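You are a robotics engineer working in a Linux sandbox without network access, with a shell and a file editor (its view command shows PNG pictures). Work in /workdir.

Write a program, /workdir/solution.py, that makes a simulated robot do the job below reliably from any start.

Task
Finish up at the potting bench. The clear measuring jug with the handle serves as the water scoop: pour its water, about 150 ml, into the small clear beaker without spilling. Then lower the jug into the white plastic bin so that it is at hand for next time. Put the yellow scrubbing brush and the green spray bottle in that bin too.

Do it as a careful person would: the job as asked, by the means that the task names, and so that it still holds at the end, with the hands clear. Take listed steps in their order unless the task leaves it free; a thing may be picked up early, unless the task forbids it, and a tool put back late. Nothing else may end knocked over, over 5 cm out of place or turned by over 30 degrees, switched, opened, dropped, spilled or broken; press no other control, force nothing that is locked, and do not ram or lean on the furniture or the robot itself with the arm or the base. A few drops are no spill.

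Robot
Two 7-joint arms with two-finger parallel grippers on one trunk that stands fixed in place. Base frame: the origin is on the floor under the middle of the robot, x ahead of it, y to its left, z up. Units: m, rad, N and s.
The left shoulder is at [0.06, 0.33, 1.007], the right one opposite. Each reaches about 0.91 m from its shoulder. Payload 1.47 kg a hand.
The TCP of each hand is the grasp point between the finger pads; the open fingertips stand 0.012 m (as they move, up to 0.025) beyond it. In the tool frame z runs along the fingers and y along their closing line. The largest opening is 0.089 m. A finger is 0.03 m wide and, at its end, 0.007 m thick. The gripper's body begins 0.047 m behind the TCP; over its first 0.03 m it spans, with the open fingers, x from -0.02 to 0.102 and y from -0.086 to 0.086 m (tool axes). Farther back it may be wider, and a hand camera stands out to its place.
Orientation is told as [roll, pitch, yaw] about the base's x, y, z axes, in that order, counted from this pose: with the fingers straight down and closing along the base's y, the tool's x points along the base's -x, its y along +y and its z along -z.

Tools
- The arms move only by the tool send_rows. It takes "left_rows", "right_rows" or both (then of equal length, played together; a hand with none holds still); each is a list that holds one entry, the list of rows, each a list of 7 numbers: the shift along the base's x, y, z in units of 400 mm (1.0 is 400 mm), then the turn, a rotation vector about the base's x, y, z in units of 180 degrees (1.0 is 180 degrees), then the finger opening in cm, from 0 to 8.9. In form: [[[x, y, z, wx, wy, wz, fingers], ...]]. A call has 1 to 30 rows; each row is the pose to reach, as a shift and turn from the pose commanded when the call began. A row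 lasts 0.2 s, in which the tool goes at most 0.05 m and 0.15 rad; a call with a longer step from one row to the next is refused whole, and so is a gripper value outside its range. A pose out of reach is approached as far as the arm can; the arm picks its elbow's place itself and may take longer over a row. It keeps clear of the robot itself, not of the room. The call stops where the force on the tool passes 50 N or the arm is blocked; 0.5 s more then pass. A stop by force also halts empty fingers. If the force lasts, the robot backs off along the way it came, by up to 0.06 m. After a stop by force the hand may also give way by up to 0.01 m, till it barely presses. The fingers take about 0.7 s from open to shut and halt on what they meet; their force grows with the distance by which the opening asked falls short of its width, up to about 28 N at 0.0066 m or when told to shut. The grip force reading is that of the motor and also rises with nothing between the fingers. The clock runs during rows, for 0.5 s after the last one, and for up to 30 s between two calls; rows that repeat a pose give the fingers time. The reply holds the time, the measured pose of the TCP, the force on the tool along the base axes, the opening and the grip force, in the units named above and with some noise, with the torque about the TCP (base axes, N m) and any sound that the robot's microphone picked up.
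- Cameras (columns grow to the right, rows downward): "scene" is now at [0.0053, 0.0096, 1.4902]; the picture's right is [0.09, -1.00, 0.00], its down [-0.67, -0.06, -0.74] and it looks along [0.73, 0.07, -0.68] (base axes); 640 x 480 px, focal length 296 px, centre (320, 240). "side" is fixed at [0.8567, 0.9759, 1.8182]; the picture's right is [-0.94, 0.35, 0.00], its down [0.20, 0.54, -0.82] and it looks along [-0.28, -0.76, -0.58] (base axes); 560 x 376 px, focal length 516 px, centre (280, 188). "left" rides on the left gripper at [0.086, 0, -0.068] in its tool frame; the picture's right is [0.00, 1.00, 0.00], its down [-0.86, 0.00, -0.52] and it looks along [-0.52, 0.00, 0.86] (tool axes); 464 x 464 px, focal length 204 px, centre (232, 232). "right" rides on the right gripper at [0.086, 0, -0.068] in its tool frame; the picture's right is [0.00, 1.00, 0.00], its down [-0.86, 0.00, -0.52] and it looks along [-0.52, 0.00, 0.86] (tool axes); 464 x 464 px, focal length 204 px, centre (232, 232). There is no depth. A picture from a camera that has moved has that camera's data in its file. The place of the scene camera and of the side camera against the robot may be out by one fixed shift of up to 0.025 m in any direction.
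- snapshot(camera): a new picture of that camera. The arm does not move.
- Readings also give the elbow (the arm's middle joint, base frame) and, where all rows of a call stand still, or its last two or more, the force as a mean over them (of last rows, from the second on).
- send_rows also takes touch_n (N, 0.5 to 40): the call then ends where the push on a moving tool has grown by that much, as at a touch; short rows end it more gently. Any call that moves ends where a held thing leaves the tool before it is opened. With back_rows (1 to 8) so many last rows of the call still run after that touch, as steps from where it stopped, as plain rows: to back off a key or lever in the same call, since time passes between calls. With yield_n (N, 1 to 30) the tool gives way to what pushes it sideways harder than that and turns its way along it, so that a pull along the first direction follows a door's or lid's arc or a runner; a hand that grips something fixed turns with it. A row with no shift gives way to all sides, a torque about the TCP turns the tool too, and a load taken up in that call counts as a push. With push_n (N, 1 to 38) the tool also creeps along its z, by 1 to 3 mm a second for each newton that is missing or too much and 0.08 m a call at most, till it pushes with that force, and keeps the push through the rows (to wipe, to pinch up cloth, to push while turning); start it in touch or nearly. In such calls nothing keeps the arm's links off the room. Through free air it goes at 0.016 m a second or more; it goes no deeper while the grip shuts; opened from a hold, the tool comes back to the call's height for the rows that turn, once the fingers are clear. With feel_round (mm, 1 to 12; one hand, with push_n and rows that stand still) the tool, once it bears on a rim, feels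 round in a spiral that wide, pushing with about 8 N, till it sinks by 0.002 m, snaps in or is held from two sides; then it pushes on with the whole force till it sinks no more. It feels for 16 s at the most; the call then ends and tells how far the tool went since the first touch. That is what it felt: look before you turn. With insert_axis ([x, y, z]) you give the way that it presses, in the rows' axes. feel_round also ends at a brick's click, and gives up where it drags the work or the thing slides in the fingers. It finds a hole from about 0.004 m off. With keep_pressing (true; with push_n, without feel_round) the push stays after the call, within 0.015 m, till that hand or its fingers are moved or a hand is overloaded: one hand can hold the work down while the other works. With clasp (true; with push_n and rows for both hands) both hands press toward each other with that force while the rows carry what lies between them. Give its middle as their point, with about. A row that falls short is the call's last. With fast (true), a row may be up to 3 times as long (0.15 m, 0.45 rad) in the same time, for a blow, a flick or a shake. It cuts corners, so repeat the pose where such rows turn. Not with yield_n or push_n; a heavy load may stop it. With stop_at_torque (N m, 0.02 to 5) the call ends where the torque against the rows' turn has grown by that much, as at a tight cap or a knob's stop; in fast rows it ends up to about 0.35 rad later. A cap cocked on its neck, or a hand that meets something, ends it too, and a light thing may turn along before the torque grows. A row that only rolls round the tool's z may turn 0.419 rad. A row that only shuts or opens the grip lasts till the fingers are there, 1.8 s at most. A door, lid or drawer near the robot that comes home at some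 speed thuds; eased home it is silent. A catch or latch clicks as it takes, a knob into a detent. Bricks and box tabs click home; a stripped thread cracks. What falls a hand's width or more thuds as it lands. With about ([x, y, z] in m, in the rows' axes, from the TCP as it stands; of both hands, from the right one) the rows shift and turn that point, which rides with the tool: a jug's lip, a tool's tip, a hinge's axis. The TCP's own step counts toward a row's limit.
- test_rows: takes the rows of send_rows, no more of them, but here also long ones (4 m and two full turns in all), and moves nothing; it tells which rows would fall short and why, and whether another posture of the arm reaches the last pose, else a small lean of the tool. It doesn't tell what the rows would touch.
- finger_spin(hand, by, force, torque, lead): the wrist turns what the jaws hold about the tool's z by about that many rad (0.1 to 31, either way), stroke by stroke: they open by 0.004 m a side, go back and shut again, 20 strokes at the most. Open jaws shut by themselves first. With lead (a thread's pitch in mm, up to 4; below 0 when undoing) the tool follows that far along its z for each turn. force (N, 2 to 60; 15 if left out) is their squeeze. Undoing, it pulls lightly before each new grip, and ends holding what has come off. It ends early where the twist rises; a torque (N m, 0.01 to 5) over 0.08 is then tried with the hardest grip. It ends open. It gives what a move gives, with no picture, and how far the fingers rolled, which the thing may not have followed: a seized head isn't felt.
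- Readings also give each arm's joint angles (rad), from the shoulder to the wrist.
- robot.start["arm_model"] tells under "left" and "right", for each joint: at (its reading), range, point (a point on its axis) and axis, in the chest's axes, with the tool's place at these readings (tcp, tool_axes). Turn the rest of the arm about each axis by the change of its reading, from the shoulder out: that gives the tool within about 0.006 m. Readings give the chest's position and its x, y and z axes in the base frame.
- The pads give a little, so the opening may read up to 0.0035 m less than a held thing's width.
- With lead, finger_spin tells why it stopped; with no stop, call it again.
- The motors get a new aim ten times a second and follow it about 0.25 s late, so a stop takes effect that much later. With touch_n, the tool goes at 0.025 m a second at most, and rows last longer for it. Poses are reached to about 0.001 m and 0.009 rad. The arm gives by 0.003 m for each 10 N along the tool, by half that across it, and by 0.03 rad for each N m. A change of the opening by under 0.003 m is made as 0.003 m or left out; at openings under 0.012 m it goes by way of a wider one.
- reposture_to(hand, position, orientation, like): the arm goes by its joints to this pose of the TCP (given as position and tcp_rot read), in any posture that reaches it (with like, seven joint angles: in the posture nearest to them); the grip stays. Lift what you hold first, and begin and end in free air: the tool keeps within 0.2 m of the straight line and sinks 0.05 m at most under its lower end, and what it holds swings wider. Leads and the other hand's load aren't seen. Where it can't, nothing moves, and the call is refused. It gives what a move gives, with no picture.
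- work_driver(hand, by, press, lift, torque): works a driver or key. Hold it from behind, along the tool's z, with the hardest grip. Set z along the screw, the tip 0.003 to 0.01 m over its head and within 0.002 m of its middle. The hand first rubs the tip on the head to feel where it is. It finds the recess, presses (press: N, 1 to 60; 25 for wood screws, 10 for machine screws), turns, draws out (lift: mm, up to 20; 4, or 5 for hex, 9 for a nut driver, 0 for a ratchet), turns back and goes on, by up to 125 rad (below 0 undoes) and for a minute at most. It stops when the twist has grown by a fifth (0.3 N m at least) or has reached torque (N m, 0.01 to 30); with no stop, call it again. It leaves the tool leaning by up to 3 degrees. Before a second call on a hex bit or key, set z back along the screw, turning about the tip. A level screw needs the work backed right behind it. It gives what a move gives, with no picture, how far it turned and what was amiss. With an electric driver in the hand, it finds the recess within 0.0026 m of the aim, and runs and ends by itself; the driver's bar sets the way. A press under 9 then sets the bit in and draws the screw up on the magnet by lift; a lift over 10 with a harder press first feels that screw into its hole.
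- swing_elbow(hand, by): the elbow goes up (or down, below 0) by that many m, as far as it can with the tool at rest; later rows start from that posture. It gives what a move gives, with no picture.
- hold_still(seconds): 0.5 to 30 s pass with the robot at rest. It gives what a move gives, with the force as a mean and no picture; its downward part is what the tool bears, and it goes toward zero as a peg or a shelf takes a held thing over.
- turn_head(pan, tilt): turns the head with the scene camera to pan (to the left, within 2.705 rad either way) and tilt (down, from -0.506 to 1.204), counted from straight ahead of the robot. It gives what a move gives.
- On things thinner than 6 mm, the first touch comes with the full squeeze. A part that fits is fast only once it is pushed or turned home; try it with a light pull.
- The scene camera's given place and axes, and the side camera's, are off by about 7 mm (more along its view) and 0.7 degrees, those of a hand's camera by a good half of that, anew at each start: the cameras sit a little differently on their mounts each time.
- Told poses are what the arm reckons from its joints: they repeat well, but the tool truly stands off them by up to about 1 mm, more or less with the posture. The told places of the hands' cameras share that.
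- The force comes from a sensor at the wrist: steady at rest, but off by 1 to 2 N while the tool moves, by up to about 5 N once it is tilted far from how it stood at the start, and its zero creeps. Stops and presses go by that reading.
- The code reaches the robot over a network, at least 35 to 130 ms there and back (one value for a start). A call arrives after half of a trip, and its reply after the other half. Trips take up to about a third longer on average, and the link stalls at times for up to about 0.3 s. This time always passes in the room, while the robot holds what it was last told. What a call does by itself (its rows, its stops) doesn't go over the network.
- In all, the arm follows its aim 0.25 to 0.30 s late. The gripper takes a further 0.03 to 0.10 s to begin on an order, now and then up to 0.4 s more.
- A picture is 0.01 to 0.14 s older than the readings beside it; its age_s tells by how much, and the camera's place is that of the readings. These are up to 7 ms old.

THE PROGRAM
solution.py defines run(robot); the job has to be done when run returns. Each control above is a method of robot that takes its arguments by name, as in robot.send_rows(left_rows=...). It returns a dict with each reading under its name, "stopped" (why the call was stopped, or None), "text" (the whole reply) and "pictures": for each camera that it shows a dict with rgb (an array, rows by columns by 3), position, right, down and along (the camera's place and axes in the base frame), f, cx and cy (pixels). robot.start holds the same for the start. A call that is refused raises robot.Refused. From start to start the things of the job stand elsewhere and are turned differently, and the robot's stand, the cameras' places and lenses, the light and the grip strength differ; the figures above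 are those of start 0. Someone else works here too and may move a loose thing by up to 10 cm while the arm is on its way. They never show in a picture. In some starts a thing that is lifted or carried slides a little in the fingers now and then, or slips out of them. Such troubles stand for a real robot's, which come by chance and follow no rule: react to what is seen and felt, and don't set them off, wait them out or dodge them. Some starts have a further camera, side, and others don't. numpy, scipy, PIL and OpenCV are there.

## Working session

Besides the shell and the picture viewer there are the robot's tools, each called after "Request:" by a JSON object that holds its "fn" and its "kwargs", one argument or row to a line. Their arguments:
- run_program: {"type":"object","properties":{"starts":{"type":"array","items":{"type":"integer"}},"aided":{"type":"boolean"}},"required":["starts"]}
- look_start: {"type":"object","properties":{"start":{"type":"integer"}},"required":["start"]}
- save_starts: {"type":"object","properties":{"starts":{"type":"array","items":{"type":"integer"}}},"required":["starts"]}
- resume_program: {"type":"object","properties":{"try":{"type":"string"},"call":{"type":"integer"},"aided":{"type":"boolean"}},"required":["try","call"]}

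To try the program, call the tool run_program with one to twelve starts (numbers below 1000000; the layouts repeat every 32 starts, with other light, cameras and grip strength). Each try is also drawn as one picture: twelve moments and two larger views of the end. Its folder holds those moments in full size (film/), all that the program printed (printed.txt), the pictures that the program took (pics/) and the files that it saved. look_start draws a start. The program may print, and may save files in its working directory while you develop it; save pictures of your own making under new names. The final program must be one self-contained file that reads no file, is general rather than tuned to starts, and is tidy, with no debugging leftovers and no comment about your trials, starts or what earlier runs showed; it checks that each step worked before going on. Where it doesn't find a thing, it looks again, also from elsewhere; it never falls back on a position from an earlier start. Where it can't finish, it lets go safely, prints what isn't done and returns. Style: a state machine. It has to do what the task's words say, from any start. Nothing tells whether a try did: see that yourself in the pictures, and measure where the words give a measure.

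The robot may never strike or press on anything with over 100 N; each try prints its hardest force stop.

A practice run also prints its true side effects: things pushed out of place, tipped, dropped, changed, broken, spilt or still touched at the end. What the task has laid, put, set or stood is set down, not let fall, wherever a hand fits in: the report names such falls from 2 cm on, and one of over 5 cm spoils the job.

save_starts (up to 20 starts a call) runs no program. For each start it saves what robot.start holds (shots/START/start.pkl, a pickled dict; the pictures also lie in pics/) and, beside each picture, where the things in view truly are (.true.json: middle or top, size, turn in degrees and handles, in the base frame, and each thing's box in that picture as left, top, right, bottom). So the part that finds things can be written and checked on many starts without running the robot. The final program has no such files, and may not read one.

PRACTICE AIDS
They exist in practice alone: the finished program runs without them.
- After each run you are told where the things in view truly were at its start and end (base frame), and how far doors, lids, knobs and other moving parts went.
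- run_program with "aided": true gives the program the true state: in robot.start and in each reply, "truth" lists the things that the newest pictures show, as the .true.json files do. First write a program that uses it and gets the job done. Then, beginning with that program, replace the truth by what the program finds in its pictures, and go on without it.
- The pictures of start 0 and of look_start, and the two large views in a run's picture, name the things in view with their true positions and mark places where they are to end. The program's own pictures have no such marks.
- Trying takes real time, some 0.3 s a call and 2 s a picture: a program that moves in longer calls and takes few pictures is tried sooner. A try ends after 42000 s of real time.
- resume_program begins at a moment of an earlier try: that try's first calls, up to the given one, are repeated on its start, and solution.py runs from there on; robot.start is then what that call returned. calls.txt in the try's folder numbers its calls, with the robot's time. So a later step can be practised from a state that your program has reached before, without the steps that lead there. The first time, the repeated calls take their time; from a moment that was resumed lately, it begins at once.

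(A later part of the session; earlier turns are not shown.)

View /workdir/v/a.png

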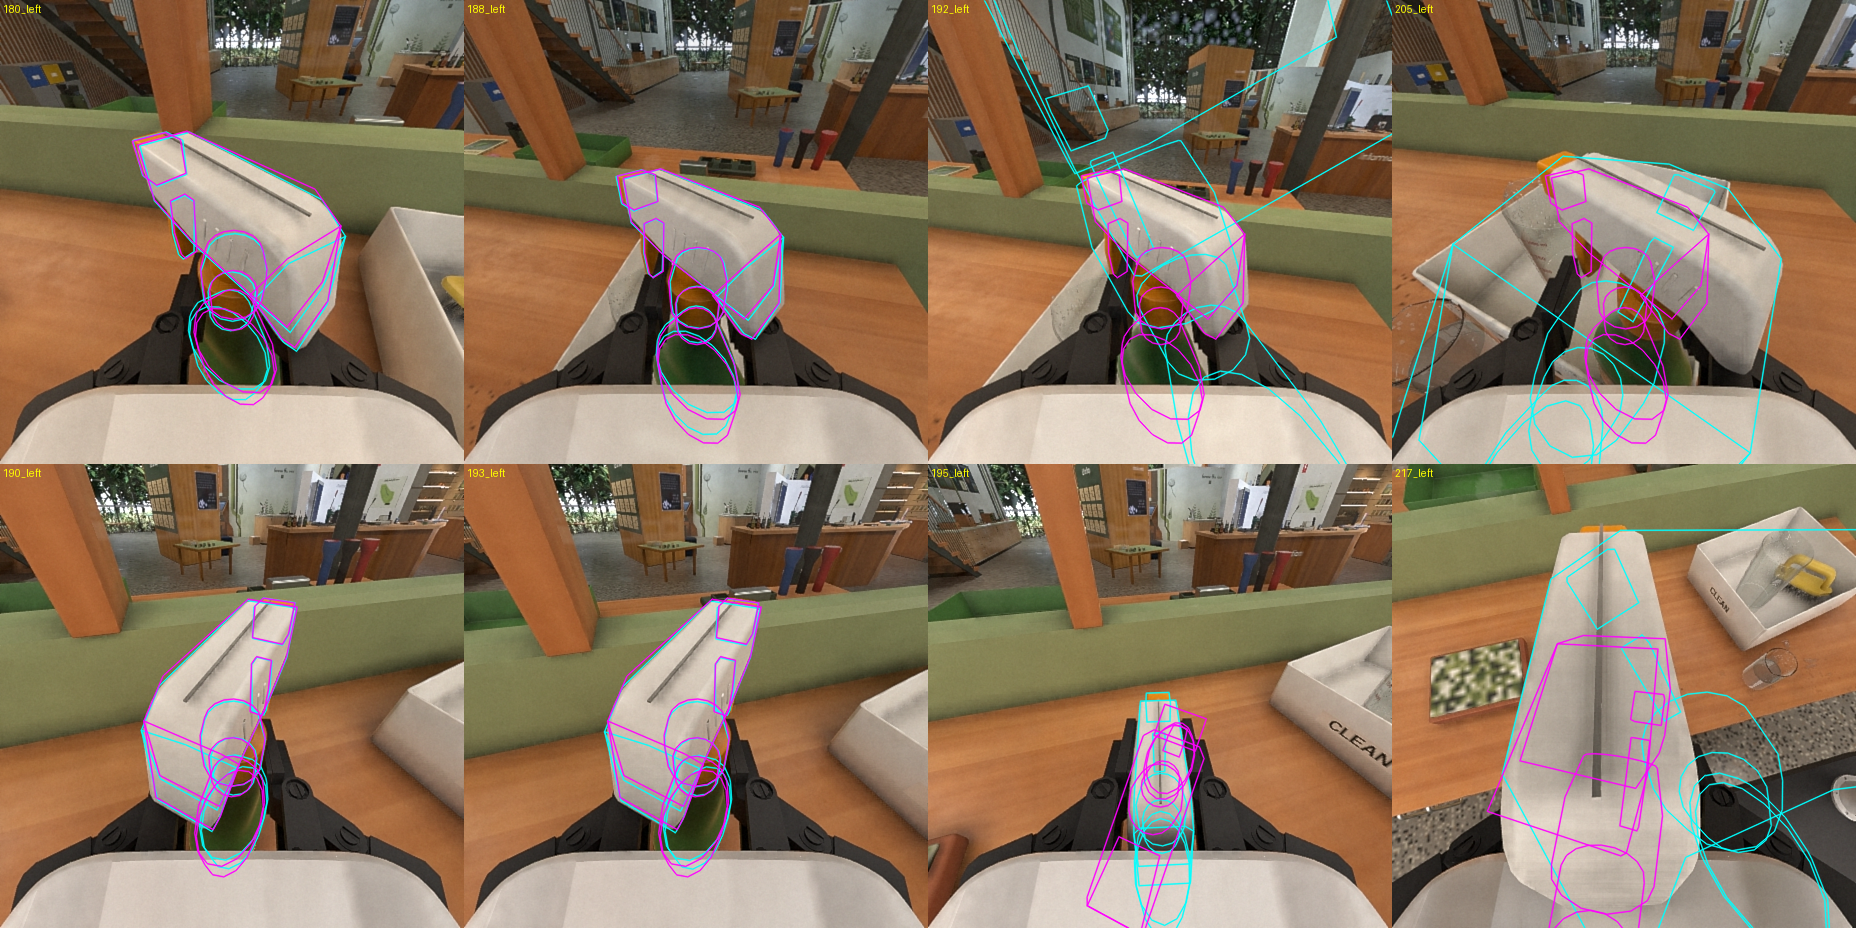

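View /workdir/v/b.png

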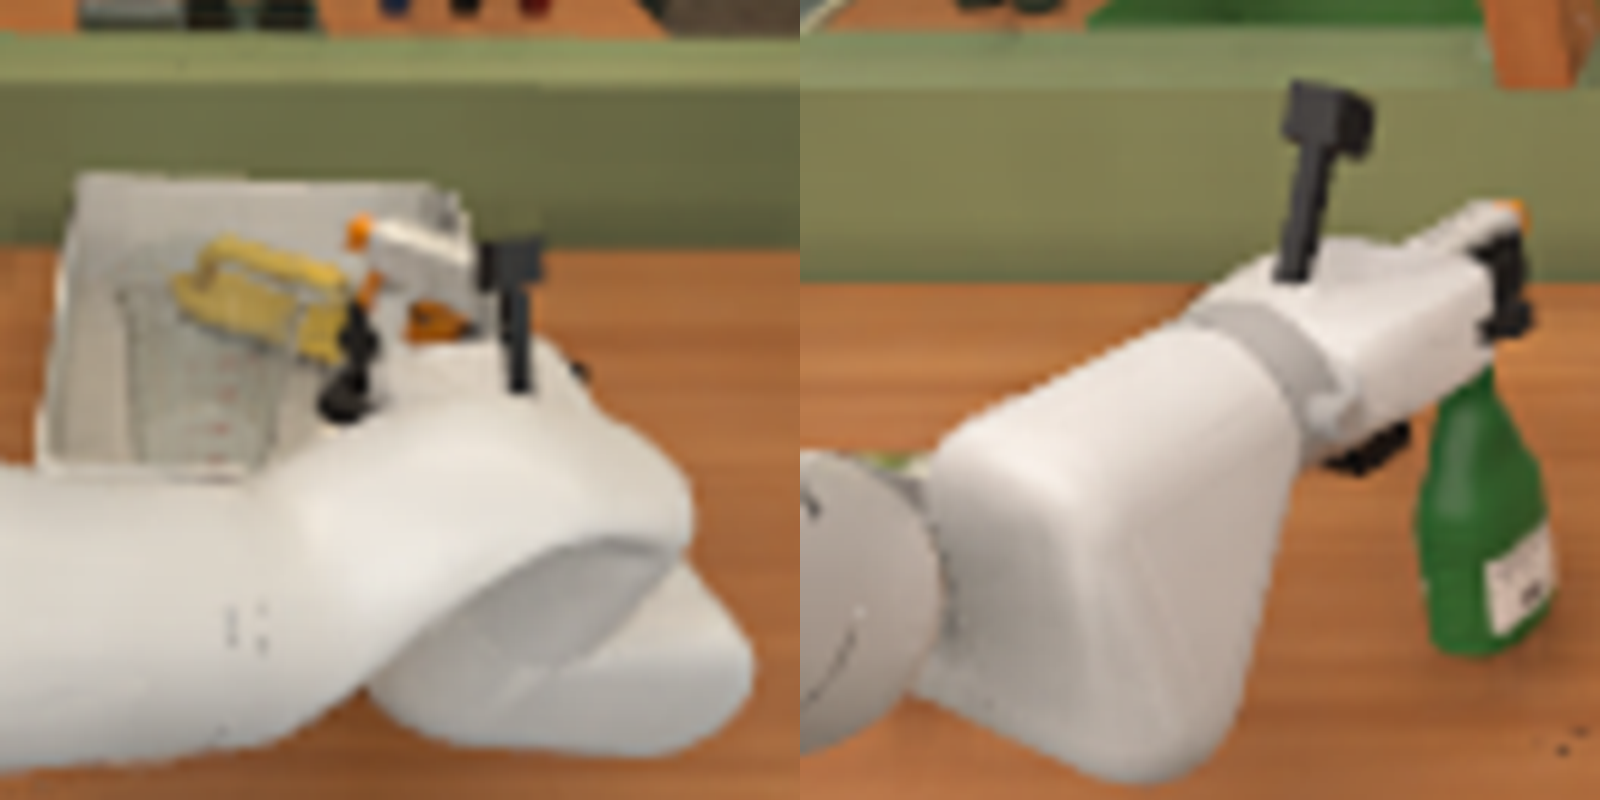

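```bash
cd /workdir && cat build.sh && wc -l src/*.py && cat src/f_job.py
```

```text
#!/bin/bash
cd /workdir/src
case $1 in
 aided) cat a_geometry.py b_arm.py c_plan.py d_eyes_aided.py e_body.py f_job.py z_record.py > ../solution.py;;
 record) cat a_geometry.py b_arm.py c_plan.py e_body.py d_eyes.py f_job.py z_record.py > ../solution.py;;
 resume) cat a_geometry.py b_arm.py c_plan.py e_body.py d_eyes.py f_job.py z_record.py z_resume.py > ../solution.py;;
 pour) cat a_geometry.py b_arm.py c_plan.py e_body.py d_eyes.py f_job.py z_pour.py > ../solution.py;;
 slide) cat a_geometry.py b_arm.py c_plan.py e_body.py d_eyes.py f_job.py z_slide.py > ../solution.py;;
 drop) cat a_geometry.py b_arm.py c_plan.py e_body.py d_eyes.py f_job.py z_record.py z_drop.py > ../solution.py;;
 *) cat a_geometry.py b_arm.py c_plan.py e_body.py d_eyes.py f_job.py > ../solution.py;;
esac
python3 -m py_compile ../solution.py && wc -l ../solution.py
   316 src/a_geometry.py
   119 src/b_arm.py
   410 src/c_plan.py
   522 src/d_eyes.py
    36 src/d_eyes_aided.py
   104 src/e_body.py
   584 src/f_job.py
    18 src/z_drop.py
    29 src/z_pour.py
    16 src/z_probe.py
    37 src/z_record.py
    26 src/z_resume.py
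    65 src/z_slide.py
  2282 total
# ---------------------------------------------------------------- the job

STOW_ORDER = ("jug", "brush", "bottle")
MOST_STEPS, MOST_ERRANDS, MOST_SETBACKS = 240, 10, 3      # in all, for one thing, and in one errand
PARKED = (0.30, 0.58, 1.28, -0.55, 0.9)
LOOKOUTS = [(0.33, 0.30, 1.29, -0.25, 0.85), (0.50, 0.22, 1.27, -0.2, 0.8), (0.45, 0.48, 1.26, -0.7, 0.85),
            (0.35, 0.48, 1.29, 0.2, 0.6)]
HANDY = {"jug": (0.48, 0.13), "brush": (0.48, 0.13), "bottle": (0.62, 0.2)}      # where to set down for a new grip
# The pour: the tilts to pass in degrees, and the turn of one row in rad. The water runs in the last step only.
POUR_STEPS = [((30, 45), 0.05), ((52, 58), 0.025), ((62, 78, 88, 100), 0.03)]
LEAST_WATER, LEAST_WEIGHT = 0.6, 0.5      # N
LONGEST_SLIDE = 0.011                     # in the fingers; after more, the grip is no longer trusted
UP = np.array([0.0, 0.0, 1.0])


def other(hand):
    return HANDS[hand == "left"]


def must_stand_up(name, world):
    """The bottle is too heavy to be carried level by its collar, and too wide to be held by its body."""
    return name == "bottle" and has_fallen(world.things[name])


@dataclass
class Pour:
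    beaker: np.ndarray     # the pose that the lip is aimed at
    heading: float
    extra: float
    load: float            # on the hand, before the jug is tipped


@dataclass
class Errand:
    """What one hand is doing with one thing."""
    name: str
    hand: str
    grip: Grip
    hover: np.ndarray             # the posture from which it comes
    spot: np.ndarray = None       # where on the bench to set it down, if it is only taken for a better grip
    hold: np.ndarray = None       # the tool's pose in the thing's frame, while it is held
    seen: np.ndarray = None       # the same, as the hand's camera sees it
    pour: Pour = None             # while it is over the beaker
    goal: np.ndarray = None       # the thing's pose where it is being set down
    over: np.ndarray = None       # the tool's pose high over that, once it has started down
    setbacks: int = 0             # troubles since it was gripped; after a few, it is set down for a new grip

    @property
    def label(self):
        return SHAPES[self.name].label

    @property
    def has_slid(self):
        return length((self.hold - self.grip.tool)[:3, 3]) > LONGEST_SLIDE


class Job:
    """The state machine. Each state is a method that does one step, checks it, and returns the next state.

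    begin > survey > choose > approach > take > (bring_to_beaker > pour > tip_back >)
        draw_in > bring > set_down > check_place > survey ...
    What has slid in the fingers goes by put_back to set_down, and a fallen bottle by stand_up.
    A state that raises Trouble is followed by recover.
    """

    def __init__(self, robot):
        self.body = Body(robot)
        self.eyes = Eyes(self.body)
        self.parked = {hand: arm.posture_at(*PARKED) for hand, arm in self.body.arms.items()}
        self.lookout = {hand: arm.posture_at(*LOOKOUTS[0]) for hand, arm in self.body.arms.items()}
        self.grips = {"pour": pouring_grips(), "jug": jug_grips(), "brush": brush_grips(), "bottle": bottle_grips(),
                      "raise": raising_grips()}
        self.errands_begun = dict.fromkeys(STOW_ORDER, 0)
        self.world = None
        self.errand = None
        self.tight = False        # whether the errand makes do with narrow gaps
        self.blocked_spots = []
        self.times_emptied, self.water_out = 0, 0.0
        self.stowed = set()
        self.given_up = {}        # the reason for each thing, or for "water"

    def run(self):
        state = self.begin
        for _ in range(MOST_STEPS):
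            try:
                state = state()
            except Trouble as trouble:
                print(f"Trouble in {state.__name__}: {trouble}.")
                state = self.recover
            if state is None:
                break
        self.let_go()
        self.report()

    # ---- what is left to do

    @property
    def poured(self):
        return self.times_emptied > 0 and self.water_out > LEAST_WATER

    def must_pour(self, name):
        return name == "jug" and not self.poured and "water" not in self.given_up

    def left_to_stow(self):
        return [name for name in STOW_ORDER if name not in self.stowed and name not in self.given_up]

    def report(self):
        undone = [] if self.poured else [("water", "the water is not poured into the beaker")]
        undone += [(name, f"the {SHAPES[name].label} is not in the bin") for name in STOW_ORDER
                   if name not in self.stowed]
        for key, text in undone:
            print(f"Not done: {text} ({self.given_up.get(key, 'the job was broken off')}).")
        if not undone:
            print("Done: the water is in the beaker; the jug, the brush and the spray bottle are in the bin.")

    # ---- seeing

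    def note(self, name, pose):
        """Enters a thing's pose in the map. What is in the bin goes along when the bin is moved."""
        if name == "bin" and name in self.world.things:
            before = self.world.things[name]
            pose = pose @ turn_z(np.pi * (np.cos(yaw_of(pose) - yaw_of(before)) < 0))
            if has_moved(before, pose, 0.012, rad(4)):
                for inside in self.stowed:
                    self.world = self.world.moved(inside, pose @ invert(before) @ self.world.things[inside])
        self.world = self.world.moved(name, pose)

    def find(self, name, views):
        """Finds a thing: near its last place, or else anywhere. Returns whether it shows."""
        finder, handled = Finder(name, views, self.world), self.errands_begun.get(name, 0) > 0
        pose = finder.around(self.world.things[name]) if name in self.world.things else None
        if pose is None or handled:
            pose = finder.anywhere(may_lie=handled, unless=pose)
        if pose is not None:
            self.note(name, pose)
        return pose is not None

    def look_for(self, names):
        """Looks from one lookout after the other until these things have shown. Returns those that have not."""
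        for lookout in LOOKOUTS:
            self.go_to_lookout(lookout)
            views = self.eyes.look()
            self.world = self.world or self.eyes.get_bearings(views)
            names = [name for name in names if not self.find(name, views)]
            if not names:
                break
        if self.poured:
            self.follow_up("beaker", views)
        return names

    def follow_up(self, name, views):
        """Measures a thing near its last place. Returns whether it shows there."""
        pose = Finder(name, views, self.world).around(self.world.things[name])
        if pose is not None:
            self.note(name, pose)
        return pose is not None

    def confirm(self, name, views, planned, distance, angle):
        """Measures a thing anew, and checks that the plan made for it still holds."""
        if not self.follow_up(name, views):
            raise Trouble(f"the {SHAPES[name].label} does not show where it was")
        if has_moved(planned, self.world.things[name], distance, angle):
            raise Trouble(f"the {SHAPES[name].label} has been moved")

    def holds_something(self):
        return self.errand is not None and self.errand.hold is not None and self.body.width(self.errand.hand) > 0.002

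    def check_hold(self):
        """Checks that the thing is still in the fingers, and measures how it sits there. Returns the hand's view."""
        errand, tool = self.errand, self.body.tool(self.errand.hand)
        if not self.holds_something():
            raise Trouble(f"the {errand.label} is no longer in the fingers")
        views = self.eyes.look(errand.hand)
        finder = Finder(errand.name, views, self.world)
        if errand.seen is None:
            errand.seen = finder.as_seen(tool, errand.hold)
        else:
            back = invert(finder.slide(tool, errand.seen, errand.grip.catches))
            errand.hold, errand.seen = errand.hold @ back, errand.seen @ back
        self.note(errand.name, tool @ invert(errand.hold))
        return views

    def look_all_round(self):
        """Checks the hold, and returns the views of all cameras."""
        return self.check_hold() + self.eyes.look(other(self.errand.hand), "scene")

    # ---- planning

    def planner(self, hand, name=None, world=None, other_joints=None, tight=False):
        rest = self.parked[other(hand)] if other_joints is None else other_joints
        arms = self.body.arms
        return Planner(arms[hand], world or self.world, arms[other(hand)].solids(rest), name, tight or self.tight)

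    def held_plans(self):
        errand = self.errand
        return Plans(cost=np.zeros(1), choice=np.zeros(1, int), joints=self.body.joints(errand.hand)[None],
                     grip=errand.hold[None], leaving=errand.grip.leaving(errand.hold)[None])

    def is_clear(self, route):
        """Whether the hand can take what it holds along the route, if only with narrow gaps."""
        planner = self.planner(self.errand.hand, self.errand.name, tight=True)
        return len(planner.play(self.held_plans(), route[None], holding=True)) > 0

    def ways_on(self, name, hand, world):
        """The grips, and the ways in which this hand can do all that is next for the thing."""
        planner = self.planner(hand, name, world)
        if self.must_pour(name):
            return self.grips["pour"], planner.pours(planner.takes(self.grips["pour"], self.lookout[hand]))
        if must_stand_up(name, world):
            return self.grips["raise"], planner.stands_up(planner.takes(self.grips["raise"], self.lookout[hand], 8))
        grips = self.grips[name]
        takes = planner.takes(grips, self.lookout[hand], 8)
        takes.cost = takes.cost + np.array([grip.high_cost for grip in grips])[takes.choice]
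        return grips, planner.stows(takes)

    def sparing(self, name, ways, world, count=12):
        """The cost and the way to stow a thing that is the cheapest together with stowing the later ones."""
        later = self.left_to_stow()[self.left_to_stow().index(name) + 1:]
        for spot in self.blocked_spots:
            ways.cost = ways.cost + 15 * (length((ways.goal - spot)[:, :2, 3]) < 0.03)
        ways, best = ways.best(count, cell_of(ways.goal, 0.04)), (np.inf, None)
        for k, cost in enumerate(ways.cost):
            if cost + USUAL_COST * len(later) < best[0]:
                cost += self.cost_to_stow(later[0], world.moved(name, ways.goal[k])) if later else 0
                best = min(best, (cost, ways[k:k + 1]), key=lambda option: option[0])
        return best

    def cost_to_stow(self, name, world):
        """Of this thing, with the hand on its side, and of those after it."""
        hand = HANDS[int(world.things[name][1, 3] < 0)]
        planner = self.planner(hand, name, world)
        takes = planner.takes(self.grips[name], self.lookout[hand], 8)
        ways = planner.stows(takes)
        if len(ways):
            return self.sparing(name, ways, world, 3)[0]
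        return 30.0 if len(takes) else 60.0

    def way_to_regrip(self, name, plans_of):
        """The cost, the hand and the way to set the thing down on the bench so that a hand can go on with it."""
        options = []
        for hand, taker in itertools.product(plans_of, HANDS):
            handy = np.multiply(HANDY[name], (1, self.body.arms[taker].outward))
            ways = self.planner(hand, name).shifts(plans_of[hand], handy)
            if len(ways):
                ways = ways.best(8, np.round(yaw_of(ways.goal) / rad(60)))
                options += [(ways.cost[k] + 0.5 * k, hand, taker, ways[k:k + 1]) for k in range(len(ways))]
        best = (np.inf, None, None)
        for cost, hand, taker, way in sorted(options, key=lambda option: option[0]):
            if cost + 4 > best[0]:
                break
            onward = self.ways_on(name, taker, self.world.moved(name, way.goal[0]))[1]
            if len(onward) and cost + onward.cost.min() < best[0]:
                best = (cost + onward.cost.min(), hand, way)
        return best

    def errands_for(self, name):
        """The (cost, errand) of each hand that can deal with the thing, and of a detour if those are poor."""
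        options = []
        for hand in HANDS:
            grips, ways = self.ways_on(name, hand, self.world)
            if len(ways):
                cost = ways.cost.min()
                way = (ways if self.must_pour(name) else self.sparing(name, ways, self.world)[1])[0]
                options.append((cost, Errand(name, hand, grips[way.choice], way.hover)))
        if all(cost > REGRIP_COST + 6 for cost, _ in options):
            grips = self.grips[name]
            takes = {hand: self.planner(hand, name).takes(grips, self.lookout[hand], 10) for hand in HANDS}
            cost, hand, way = self.way_to_regrip(name, takes)
            if way is not None:
                way = way[0]
                options.append((cost + 4, Errand(name, hand, grips[way.choice], way.hover, way.goal)))
        return options

    # ---- moving

    def draw_back(self, hand, direction):
        """Takes an empty hand away: in this direction, or else straight up or back, as far as there is room."""
        tool = self.body.tool(hand)
        steps = [far * way for far in (HOVER, CLOSE_BY) for way in (direction, UP, -tool[:3, 2])]
        targets = shift(*np.transpose(steps)) @ tool
        plans = Plans(cost=np.zeros(1), joints=self.body.joints(hand)[None]).branch(target=targets)
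        plans = self.planner(hand, self.errand and self.errand.name).play(plans, targets[:, None])
        self.body.follow(hand, [plans.target[0] if len(plans) else shift(*0.04 * direction) @ tool], pace=0.015)

    def open_and_leave(self, by_way_of=None):
        errand, body = self.errand, self.body
        if body.set_fingers(errand.hand, errand.grip.opening) > errand.grip.opening + 0.004:
            body.set_fingers(errand.hand, WIDE_OPEN)
        errand.hold = None
        if by_way_of is not None and has_moved(body.tool(errand.hand), by_way_of, 0.004, rad(4)):
            body.follow(errand.hand, [by_way_of], pace=0.003, twist=0.03, touch_n=9)
        thing = body.tool(errand.hand) @ invert(errand.grip.tool)
        self.draw_back(errand.hand, thing[:3, :3] @ errand.grip.way_out)

    def swing_to(self, hand, joints):
        """Takes an empty hand to a posture, by a clear way."""
        for _ in range(3):
            now = self.body.joints(hand)
            if np.abs(now - joints).max() < 0.15:
                return
            if self.world is None:
                way = [joints]
            else:
                way = self.planner(hand, other_joints=self.body.joints(other(hand))).swings(now, joints[None])[0]
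            if way is not None:
                for posture in way:
                    self.body.swing(hand, posture)
                return
            self.draw_back(hand, UP)
        raise Trouble(f"the {hand} arm has no clear way")

    def go_to_lookout(self, lookout):
        """Raises both hands high over the bench, where their cameras see all of it."""
        for hand in sorted(HANDS, key=lambda hand: -self.body.tool(hand)[0, 3]):
            if np.abs(self.body.joints(hand) - self.lookout[hand]).max() > 0.8:
                self.swing_to(hand, self.parked[hand])
        for hand, arm in self.body.arms.items():
            self.body.follow(hand, [arm.pose_at(*lookout)], pace=0.045)

    def tipped(self, degrees):
        """The tool's poses at these tilts of the jug over the beaker."""
        pour = self.errand.pour
        return pouring_pose(pour.beaker, pour.heading, pour.extra, rad(degrees)) @ self.errand.hold

    def standing_below(self):
        """The held thing's pose on the bench right below the hand."""
        pose = self.world.things[self.errand.name]
        if not has_fallen(pose):
            pose = place(*pose[:3, 3], yaw_of(pose))
        return shift(z=BENCH - SHAPES[self.errand.name].lowest(pose)) @ pose

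    def carry_on(self):
        """The state that goes on with what is held. Water is only poured from a sound grip."""
        errand = self.errand
        if must_stand_up(errand.name, self.world):
            return self.stand_up
        if errand.spot is not None:
            return self.bring
        if self.must_pour(errand.name):
            return self.bring if errand.has_slid or errand.setbacks >= MOST_SETBACKS else self.bring_to_beaker
        return self.draw_in

    def let_go(self):
        """Leaves nothing in the hands, and the hands clear."""
        with suppress(Trouble):
            if self.holds_something():
                self.body.lower_until_borne(self.errand.hand, 0.3)
            if self.errand:
                self.open_and_leave()

    # ---- states

    def begin(self):
        self.body.call("turn_head", pan=0.0, tilt=0.72)
        return self.survey

    def survey(self):
        """Finds all that is still needed."""
        self.errand = None
        for name in self.look_for(["bin", *self.left_to_stow()] + ["beaker"] * self.must_pour("jug")):
            affected = {"bin": ("water", *STOW_ORDER), "beaker": ("water", "jug"), "jug": ("water", "jug")}
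            for key in affected.get(name, (name,)):
                self.given_up[key] = f"the {SHAPES[name].label} was not found"
        if not any(self.errands_begun.values()):
            self.world = self.eyes.with_clutter(self.world)
        return self.choose

    def choose(self):
        """Picks the next thing, the hand and the grip."""
        if not self.left_to_stow():
            return None
        name = self.left_to_stow()[0]
        if self.must_pour(name) and has_fallen(self.world.things[name]):
            self.given_up["water"] = "the jug fell over"
        for tight in (False, True):
            self.tight = tight
            options = self.errands_for(name) if self.errands_begun[name] < MOST_ERRANDS else []
            if options:
                self.errand = min(options, key=lambda option: option[0])[1]
                self.errands_begun[name] += 1
                self.errand.grip.cost += FAILED_COST      # taken back if the grip works
                return self.approach
        if self.must_pour(name):
            self.given_up["water"] = self.given_up[name] = "no hand could pour from the jug"
        elif self.world.in_bin(name):
            self.stowed.add(name)
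        else:
            self.given_up[name] = "no hand could take it there"
        return self.choose

    def approach(self):
        """Brings the open hand close, and measures the thing at each stop until two looks agree."""
        errand, body = self.errand, self.body
        planned = self.world.things[errand.name]
        self.swing_to(other(errand.hand), self.parked[other(errand.hand)])
        body.set_fingers(errand.hand, errand.grip.opening)
        self.swing_to(errand.hand, errand.hover)
        distance = HOVER
        for _ in range(6):
            before = self.world.things[errand.name]
            self.confirm(errand.name, self.eyes.look(errand.hand), planned, 0.025, rad(15))
            now = self.world.things[errand.name]
            if distance == CLOSE_BY and not has_moved(before, now, 0.006, rad(6)):
                return self.take
            distance = CLOSE_BY
            body.follow(errand.hand, [now @ errand.grip.backed_off(distance)], pace=0.02)
        raise Trouble(f"the {errand.label} does not show steadily")

    def take(self):
        """Grips and lifts the thing, and checks that it hangs as it should."""
        errand, body = self.errand, self.body
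        pose = self.world.things[errand.name]
        body.follow(errand.hand, [pose @ errand.grip.backed_off(CLOSE_BY), pose @ errand.grip.tool], pace=0.005,
                    touch_n=4)
        empty = body.load(errand.hand)
        if abs(body.set_fingers(errand.hand, 0.0) - errand.grip.width) > 0.006:
            raise Trouble(f"the fingers did not close on the {errand.label} as they should")
        errand.hold = errand.grip.tool
        errand.grip.cost -= FAILED_COST
        self.check_hold()
        if must_stand_up(errand.name, self.world):
            return self.stand_up
        body.follow(errand.hand, [shift(z=0.025) @ body.tool(errand.hand)], pace=0.008)
        weight = body.load(errand.hand) - empty
        self.check_hold()
        return self.put_back if weight < LEAST_WEIGHT or errand.has_slid else self.carry_on()

    def stand_up(self):
        """Raises the lying bottle onto its foot, for a new grip."""
        errand = self.errand
        ways = self.planner(errand.hand, errand.name).stands_up(self.held_plans())
        if not len(ways):
            self.let_go()
            return self.survey
        way = ways.best(1)[0]
        errand.goal = errand.spot = way.goal
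        self.body.follow(errand.hand, way.route, pace=0.008, twist=0.05)
        return self.set_down

    def put_back(self):
        """Stands the thing on the bench right below the hand, for a new grip."""
        errand = self.errand
        errand.goal = errand.spot = self.standing_below()
        self.body.follow(errand.hand, [shift(z=0.015) @ errand.goal @ errand.hold], pace=0.004, twist=0.03)
        return self.set_down

    def bring_to_beaker(self):
        errand, body = self.errand, self.body
        pours = self.planner(errand.hand, "jug").pours(self.held_plans())
        if not len(pours):
            return self.bring
        body.follow(errand.hand, pours.route[0], pace=0.02, twist=0.08)
        errand.pour = Pour(self.world.things["beaker"], pours.heading[0], pours.extra[0], body.load(errand.hand))
        return self.pour

    def pour(self):
        """Tips the jug about its lip. Until the water runs, the grip and the beaker are measured anew.

        Then it is emptied in one even turn: a full stream holds together, whereas a trickle scatters drops.
        """
        errand = self.errand
        planned, hold = errand.pour.beaker, errand.hold
        for degrees, twist in POUR_STEPS:
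            self.confirm("beaker", self.check_hold(), planned, 0.02, np.inf)
            errand.pour.beaker = self.world.things["beaker"]
            if errand.has_slid:
                raise Trouble("the jug has slid in the fingers")
            route = self.tipped(degrees)
            if has_moved(hold, errand.hold, 0.004, rad(3)) and not self.is_clear(route):
                raise Trouble("the jug has turned in the fingers")
            self.body.follow(errand.hand, route, pace=0.012, twist=twist)
        self.body.call("hold_still", seconds=2.5)
        self.times_emptied += 1
        return self.tip_back

    def tip_back(self):
        """Rights the jug, and weighs how much water has left it."""
        errand, body = self.errand, self.body
        tilt = np.degrees(tilt_of(body.tool(errand.hand) @ invert(errand.hold)))
        route = self.tipped([degrees for degrees in (78, 62, 45) if degrees < tilt - 3] + [20])
        body.follow(errand.hand, route, pace=0.012, twist=0.08)
        self.water_out += errand.pour.load - body.load(errand.hand)
        errand.pour = None
        if self.times_emptied > 1 and not self.poured:
            self.given_up["water"] = "none came out of the jug"
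        if self.must_pour("jug"):
            self.find("beaker", self.look_all_round())
        else:
            self.check_hold()
        return self.carry_on()

    def draw_in(self):
        """Before the thing is lifted over the bin's rim, it is carried low to a safe part of the bench."""
        errand = self.errand
        if SHAPES[errand.name].lowest(self.world.things[errand.name]) < BENCH + BIN_HEIGHT:
            planner = self.planner(errand.hand, errand.name)
            ways = planner.stows(planner.low_moves(self.held_plans()))
            if len(ways):
                self.body.follow(errand.hand, ways.via[:1], pace=0.02)
                self.check_hold()
                if errand.has_slid:
                    return self.put_back
        return self.bring

    def bring(self):
        """Carries the thing to just over its spot: in the bin, or on the bench if it needs a new grip."""
        errand, body = self.errand, self.body
        planner, planned, ways = self.planner(errand.hand, errand.name), self.world.things["bin"], []
        if errand.spot is not None:
            ways = planner.sets_down(self.held_plans(), errand.spot[None], [0.0], OVER_BENCH, (0.0,))
        elif not self.must_pour(errand.name) and errand.setbacks < MOST_SETBACKS:
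            ways = planner.stows(self.held_plans())
            ways = self.sparing(errand.name, ways, self.world)[1] if len(ways) else ways
        if not len(ways):
            ways = self.way_to_regrip(errand.name, {errand.hand: self.held_plans()})[2]
        if ways is None:
            ways = planner.shifts(self.held_plans(), body.tool(errand.hand)[:2, 3])
        if not len(ways) and not self.tight:
            self.tight = True
            return self.bring
        if not len(ways):
            errand.goal = self.standing_below()
            return self.set_down
        errand.goal, hold = ways.goal[0], errand.hold
        body.follow(errand.hand, ways.route[0, :4], pace=0.025)
        self.confirm("bin", self.look_all_round(), planned, 0.012, rad(4))
        if has_moved(hold, errand.hold, 0.004, rad(2)):
            return self.bring
        errand.over = body.tool(errand.hand)
        body.follow(errand.hand, [shift(z=LAST_DROP) @ errand.goal @ errand.hold], pace=0.005, touch_n=4)
        return self.set_down

    def set_down(self):
        """Lowers the thing until it stands, and lets go."""
        errand = self.errand
        above = (self.body.tool(errand.hand) - errand.goal @ errand.hold)[2, 3]
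        self.body.lower_until_borne(errand.hand, max(above, LAST_DROP) + 0.025)
        if not self.holds_something():
            raise Trouble(f"the {errand.label} is no longer in the fingers")
        self.note(errand.name, errand.goal)
        self.open_and_leave(errand.goal @ errand.grip.tool if errand.grip.catches else None)
        return self.check_place

    def check_place(self):
        """Looks where the thing has come to stand: from close by, or else from the lookouts."""
        errand = self.errand
        views = self.eyes.look(errand.hand)
        if errand.name == "jug" and self.world.in_bin("jug"):
            self.note("jug", Finder("jug", views, self.world, JUG_IN_BIN).near(errand.goal))
        elif not self.follow_up(errand.name, views) and self.look_for([errand.name]):
            return self.survey
        if errand.spot is None and self.world.in_bin(errand.name) and not self.must_pour(errand.name):
            self.stowed.add(errand.name)
        return self.survey

    def recover(self):
        """Goes on with what is still held, after a new look. Else takes the hand away and starts afresh."""
        errand = self.errand
        self.body.call("hold_still", seconds=1.0)
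        if self.holds_something():
            errand.setbacks += 1
            if errand.setbacks > 2 * MOST_SETBACKS:
                self.let_go()
                return self.survey
            if errand.pour:
                return self.tip_back
            if errand.over is not None:
                way_back, errand.over = errand.over, None
                self.blocked_spots.append(errand.goal)
                self.body.follow(errand.hand, [way_back], pace=0.01)
            views = self.look_all_round()
            for name in self.world.things.keys() - self.stowed - {errand.name}:
                self.follow_up(name, views)
            return self.carry_on()
        if errand:
            if errand.hold is not None:
                self.world = self.world.without(errand.name)
            with suppress(Trouble):
                self.open_and_leave()
        return self.survey


def run(robot):
    Job(robot).run()
```

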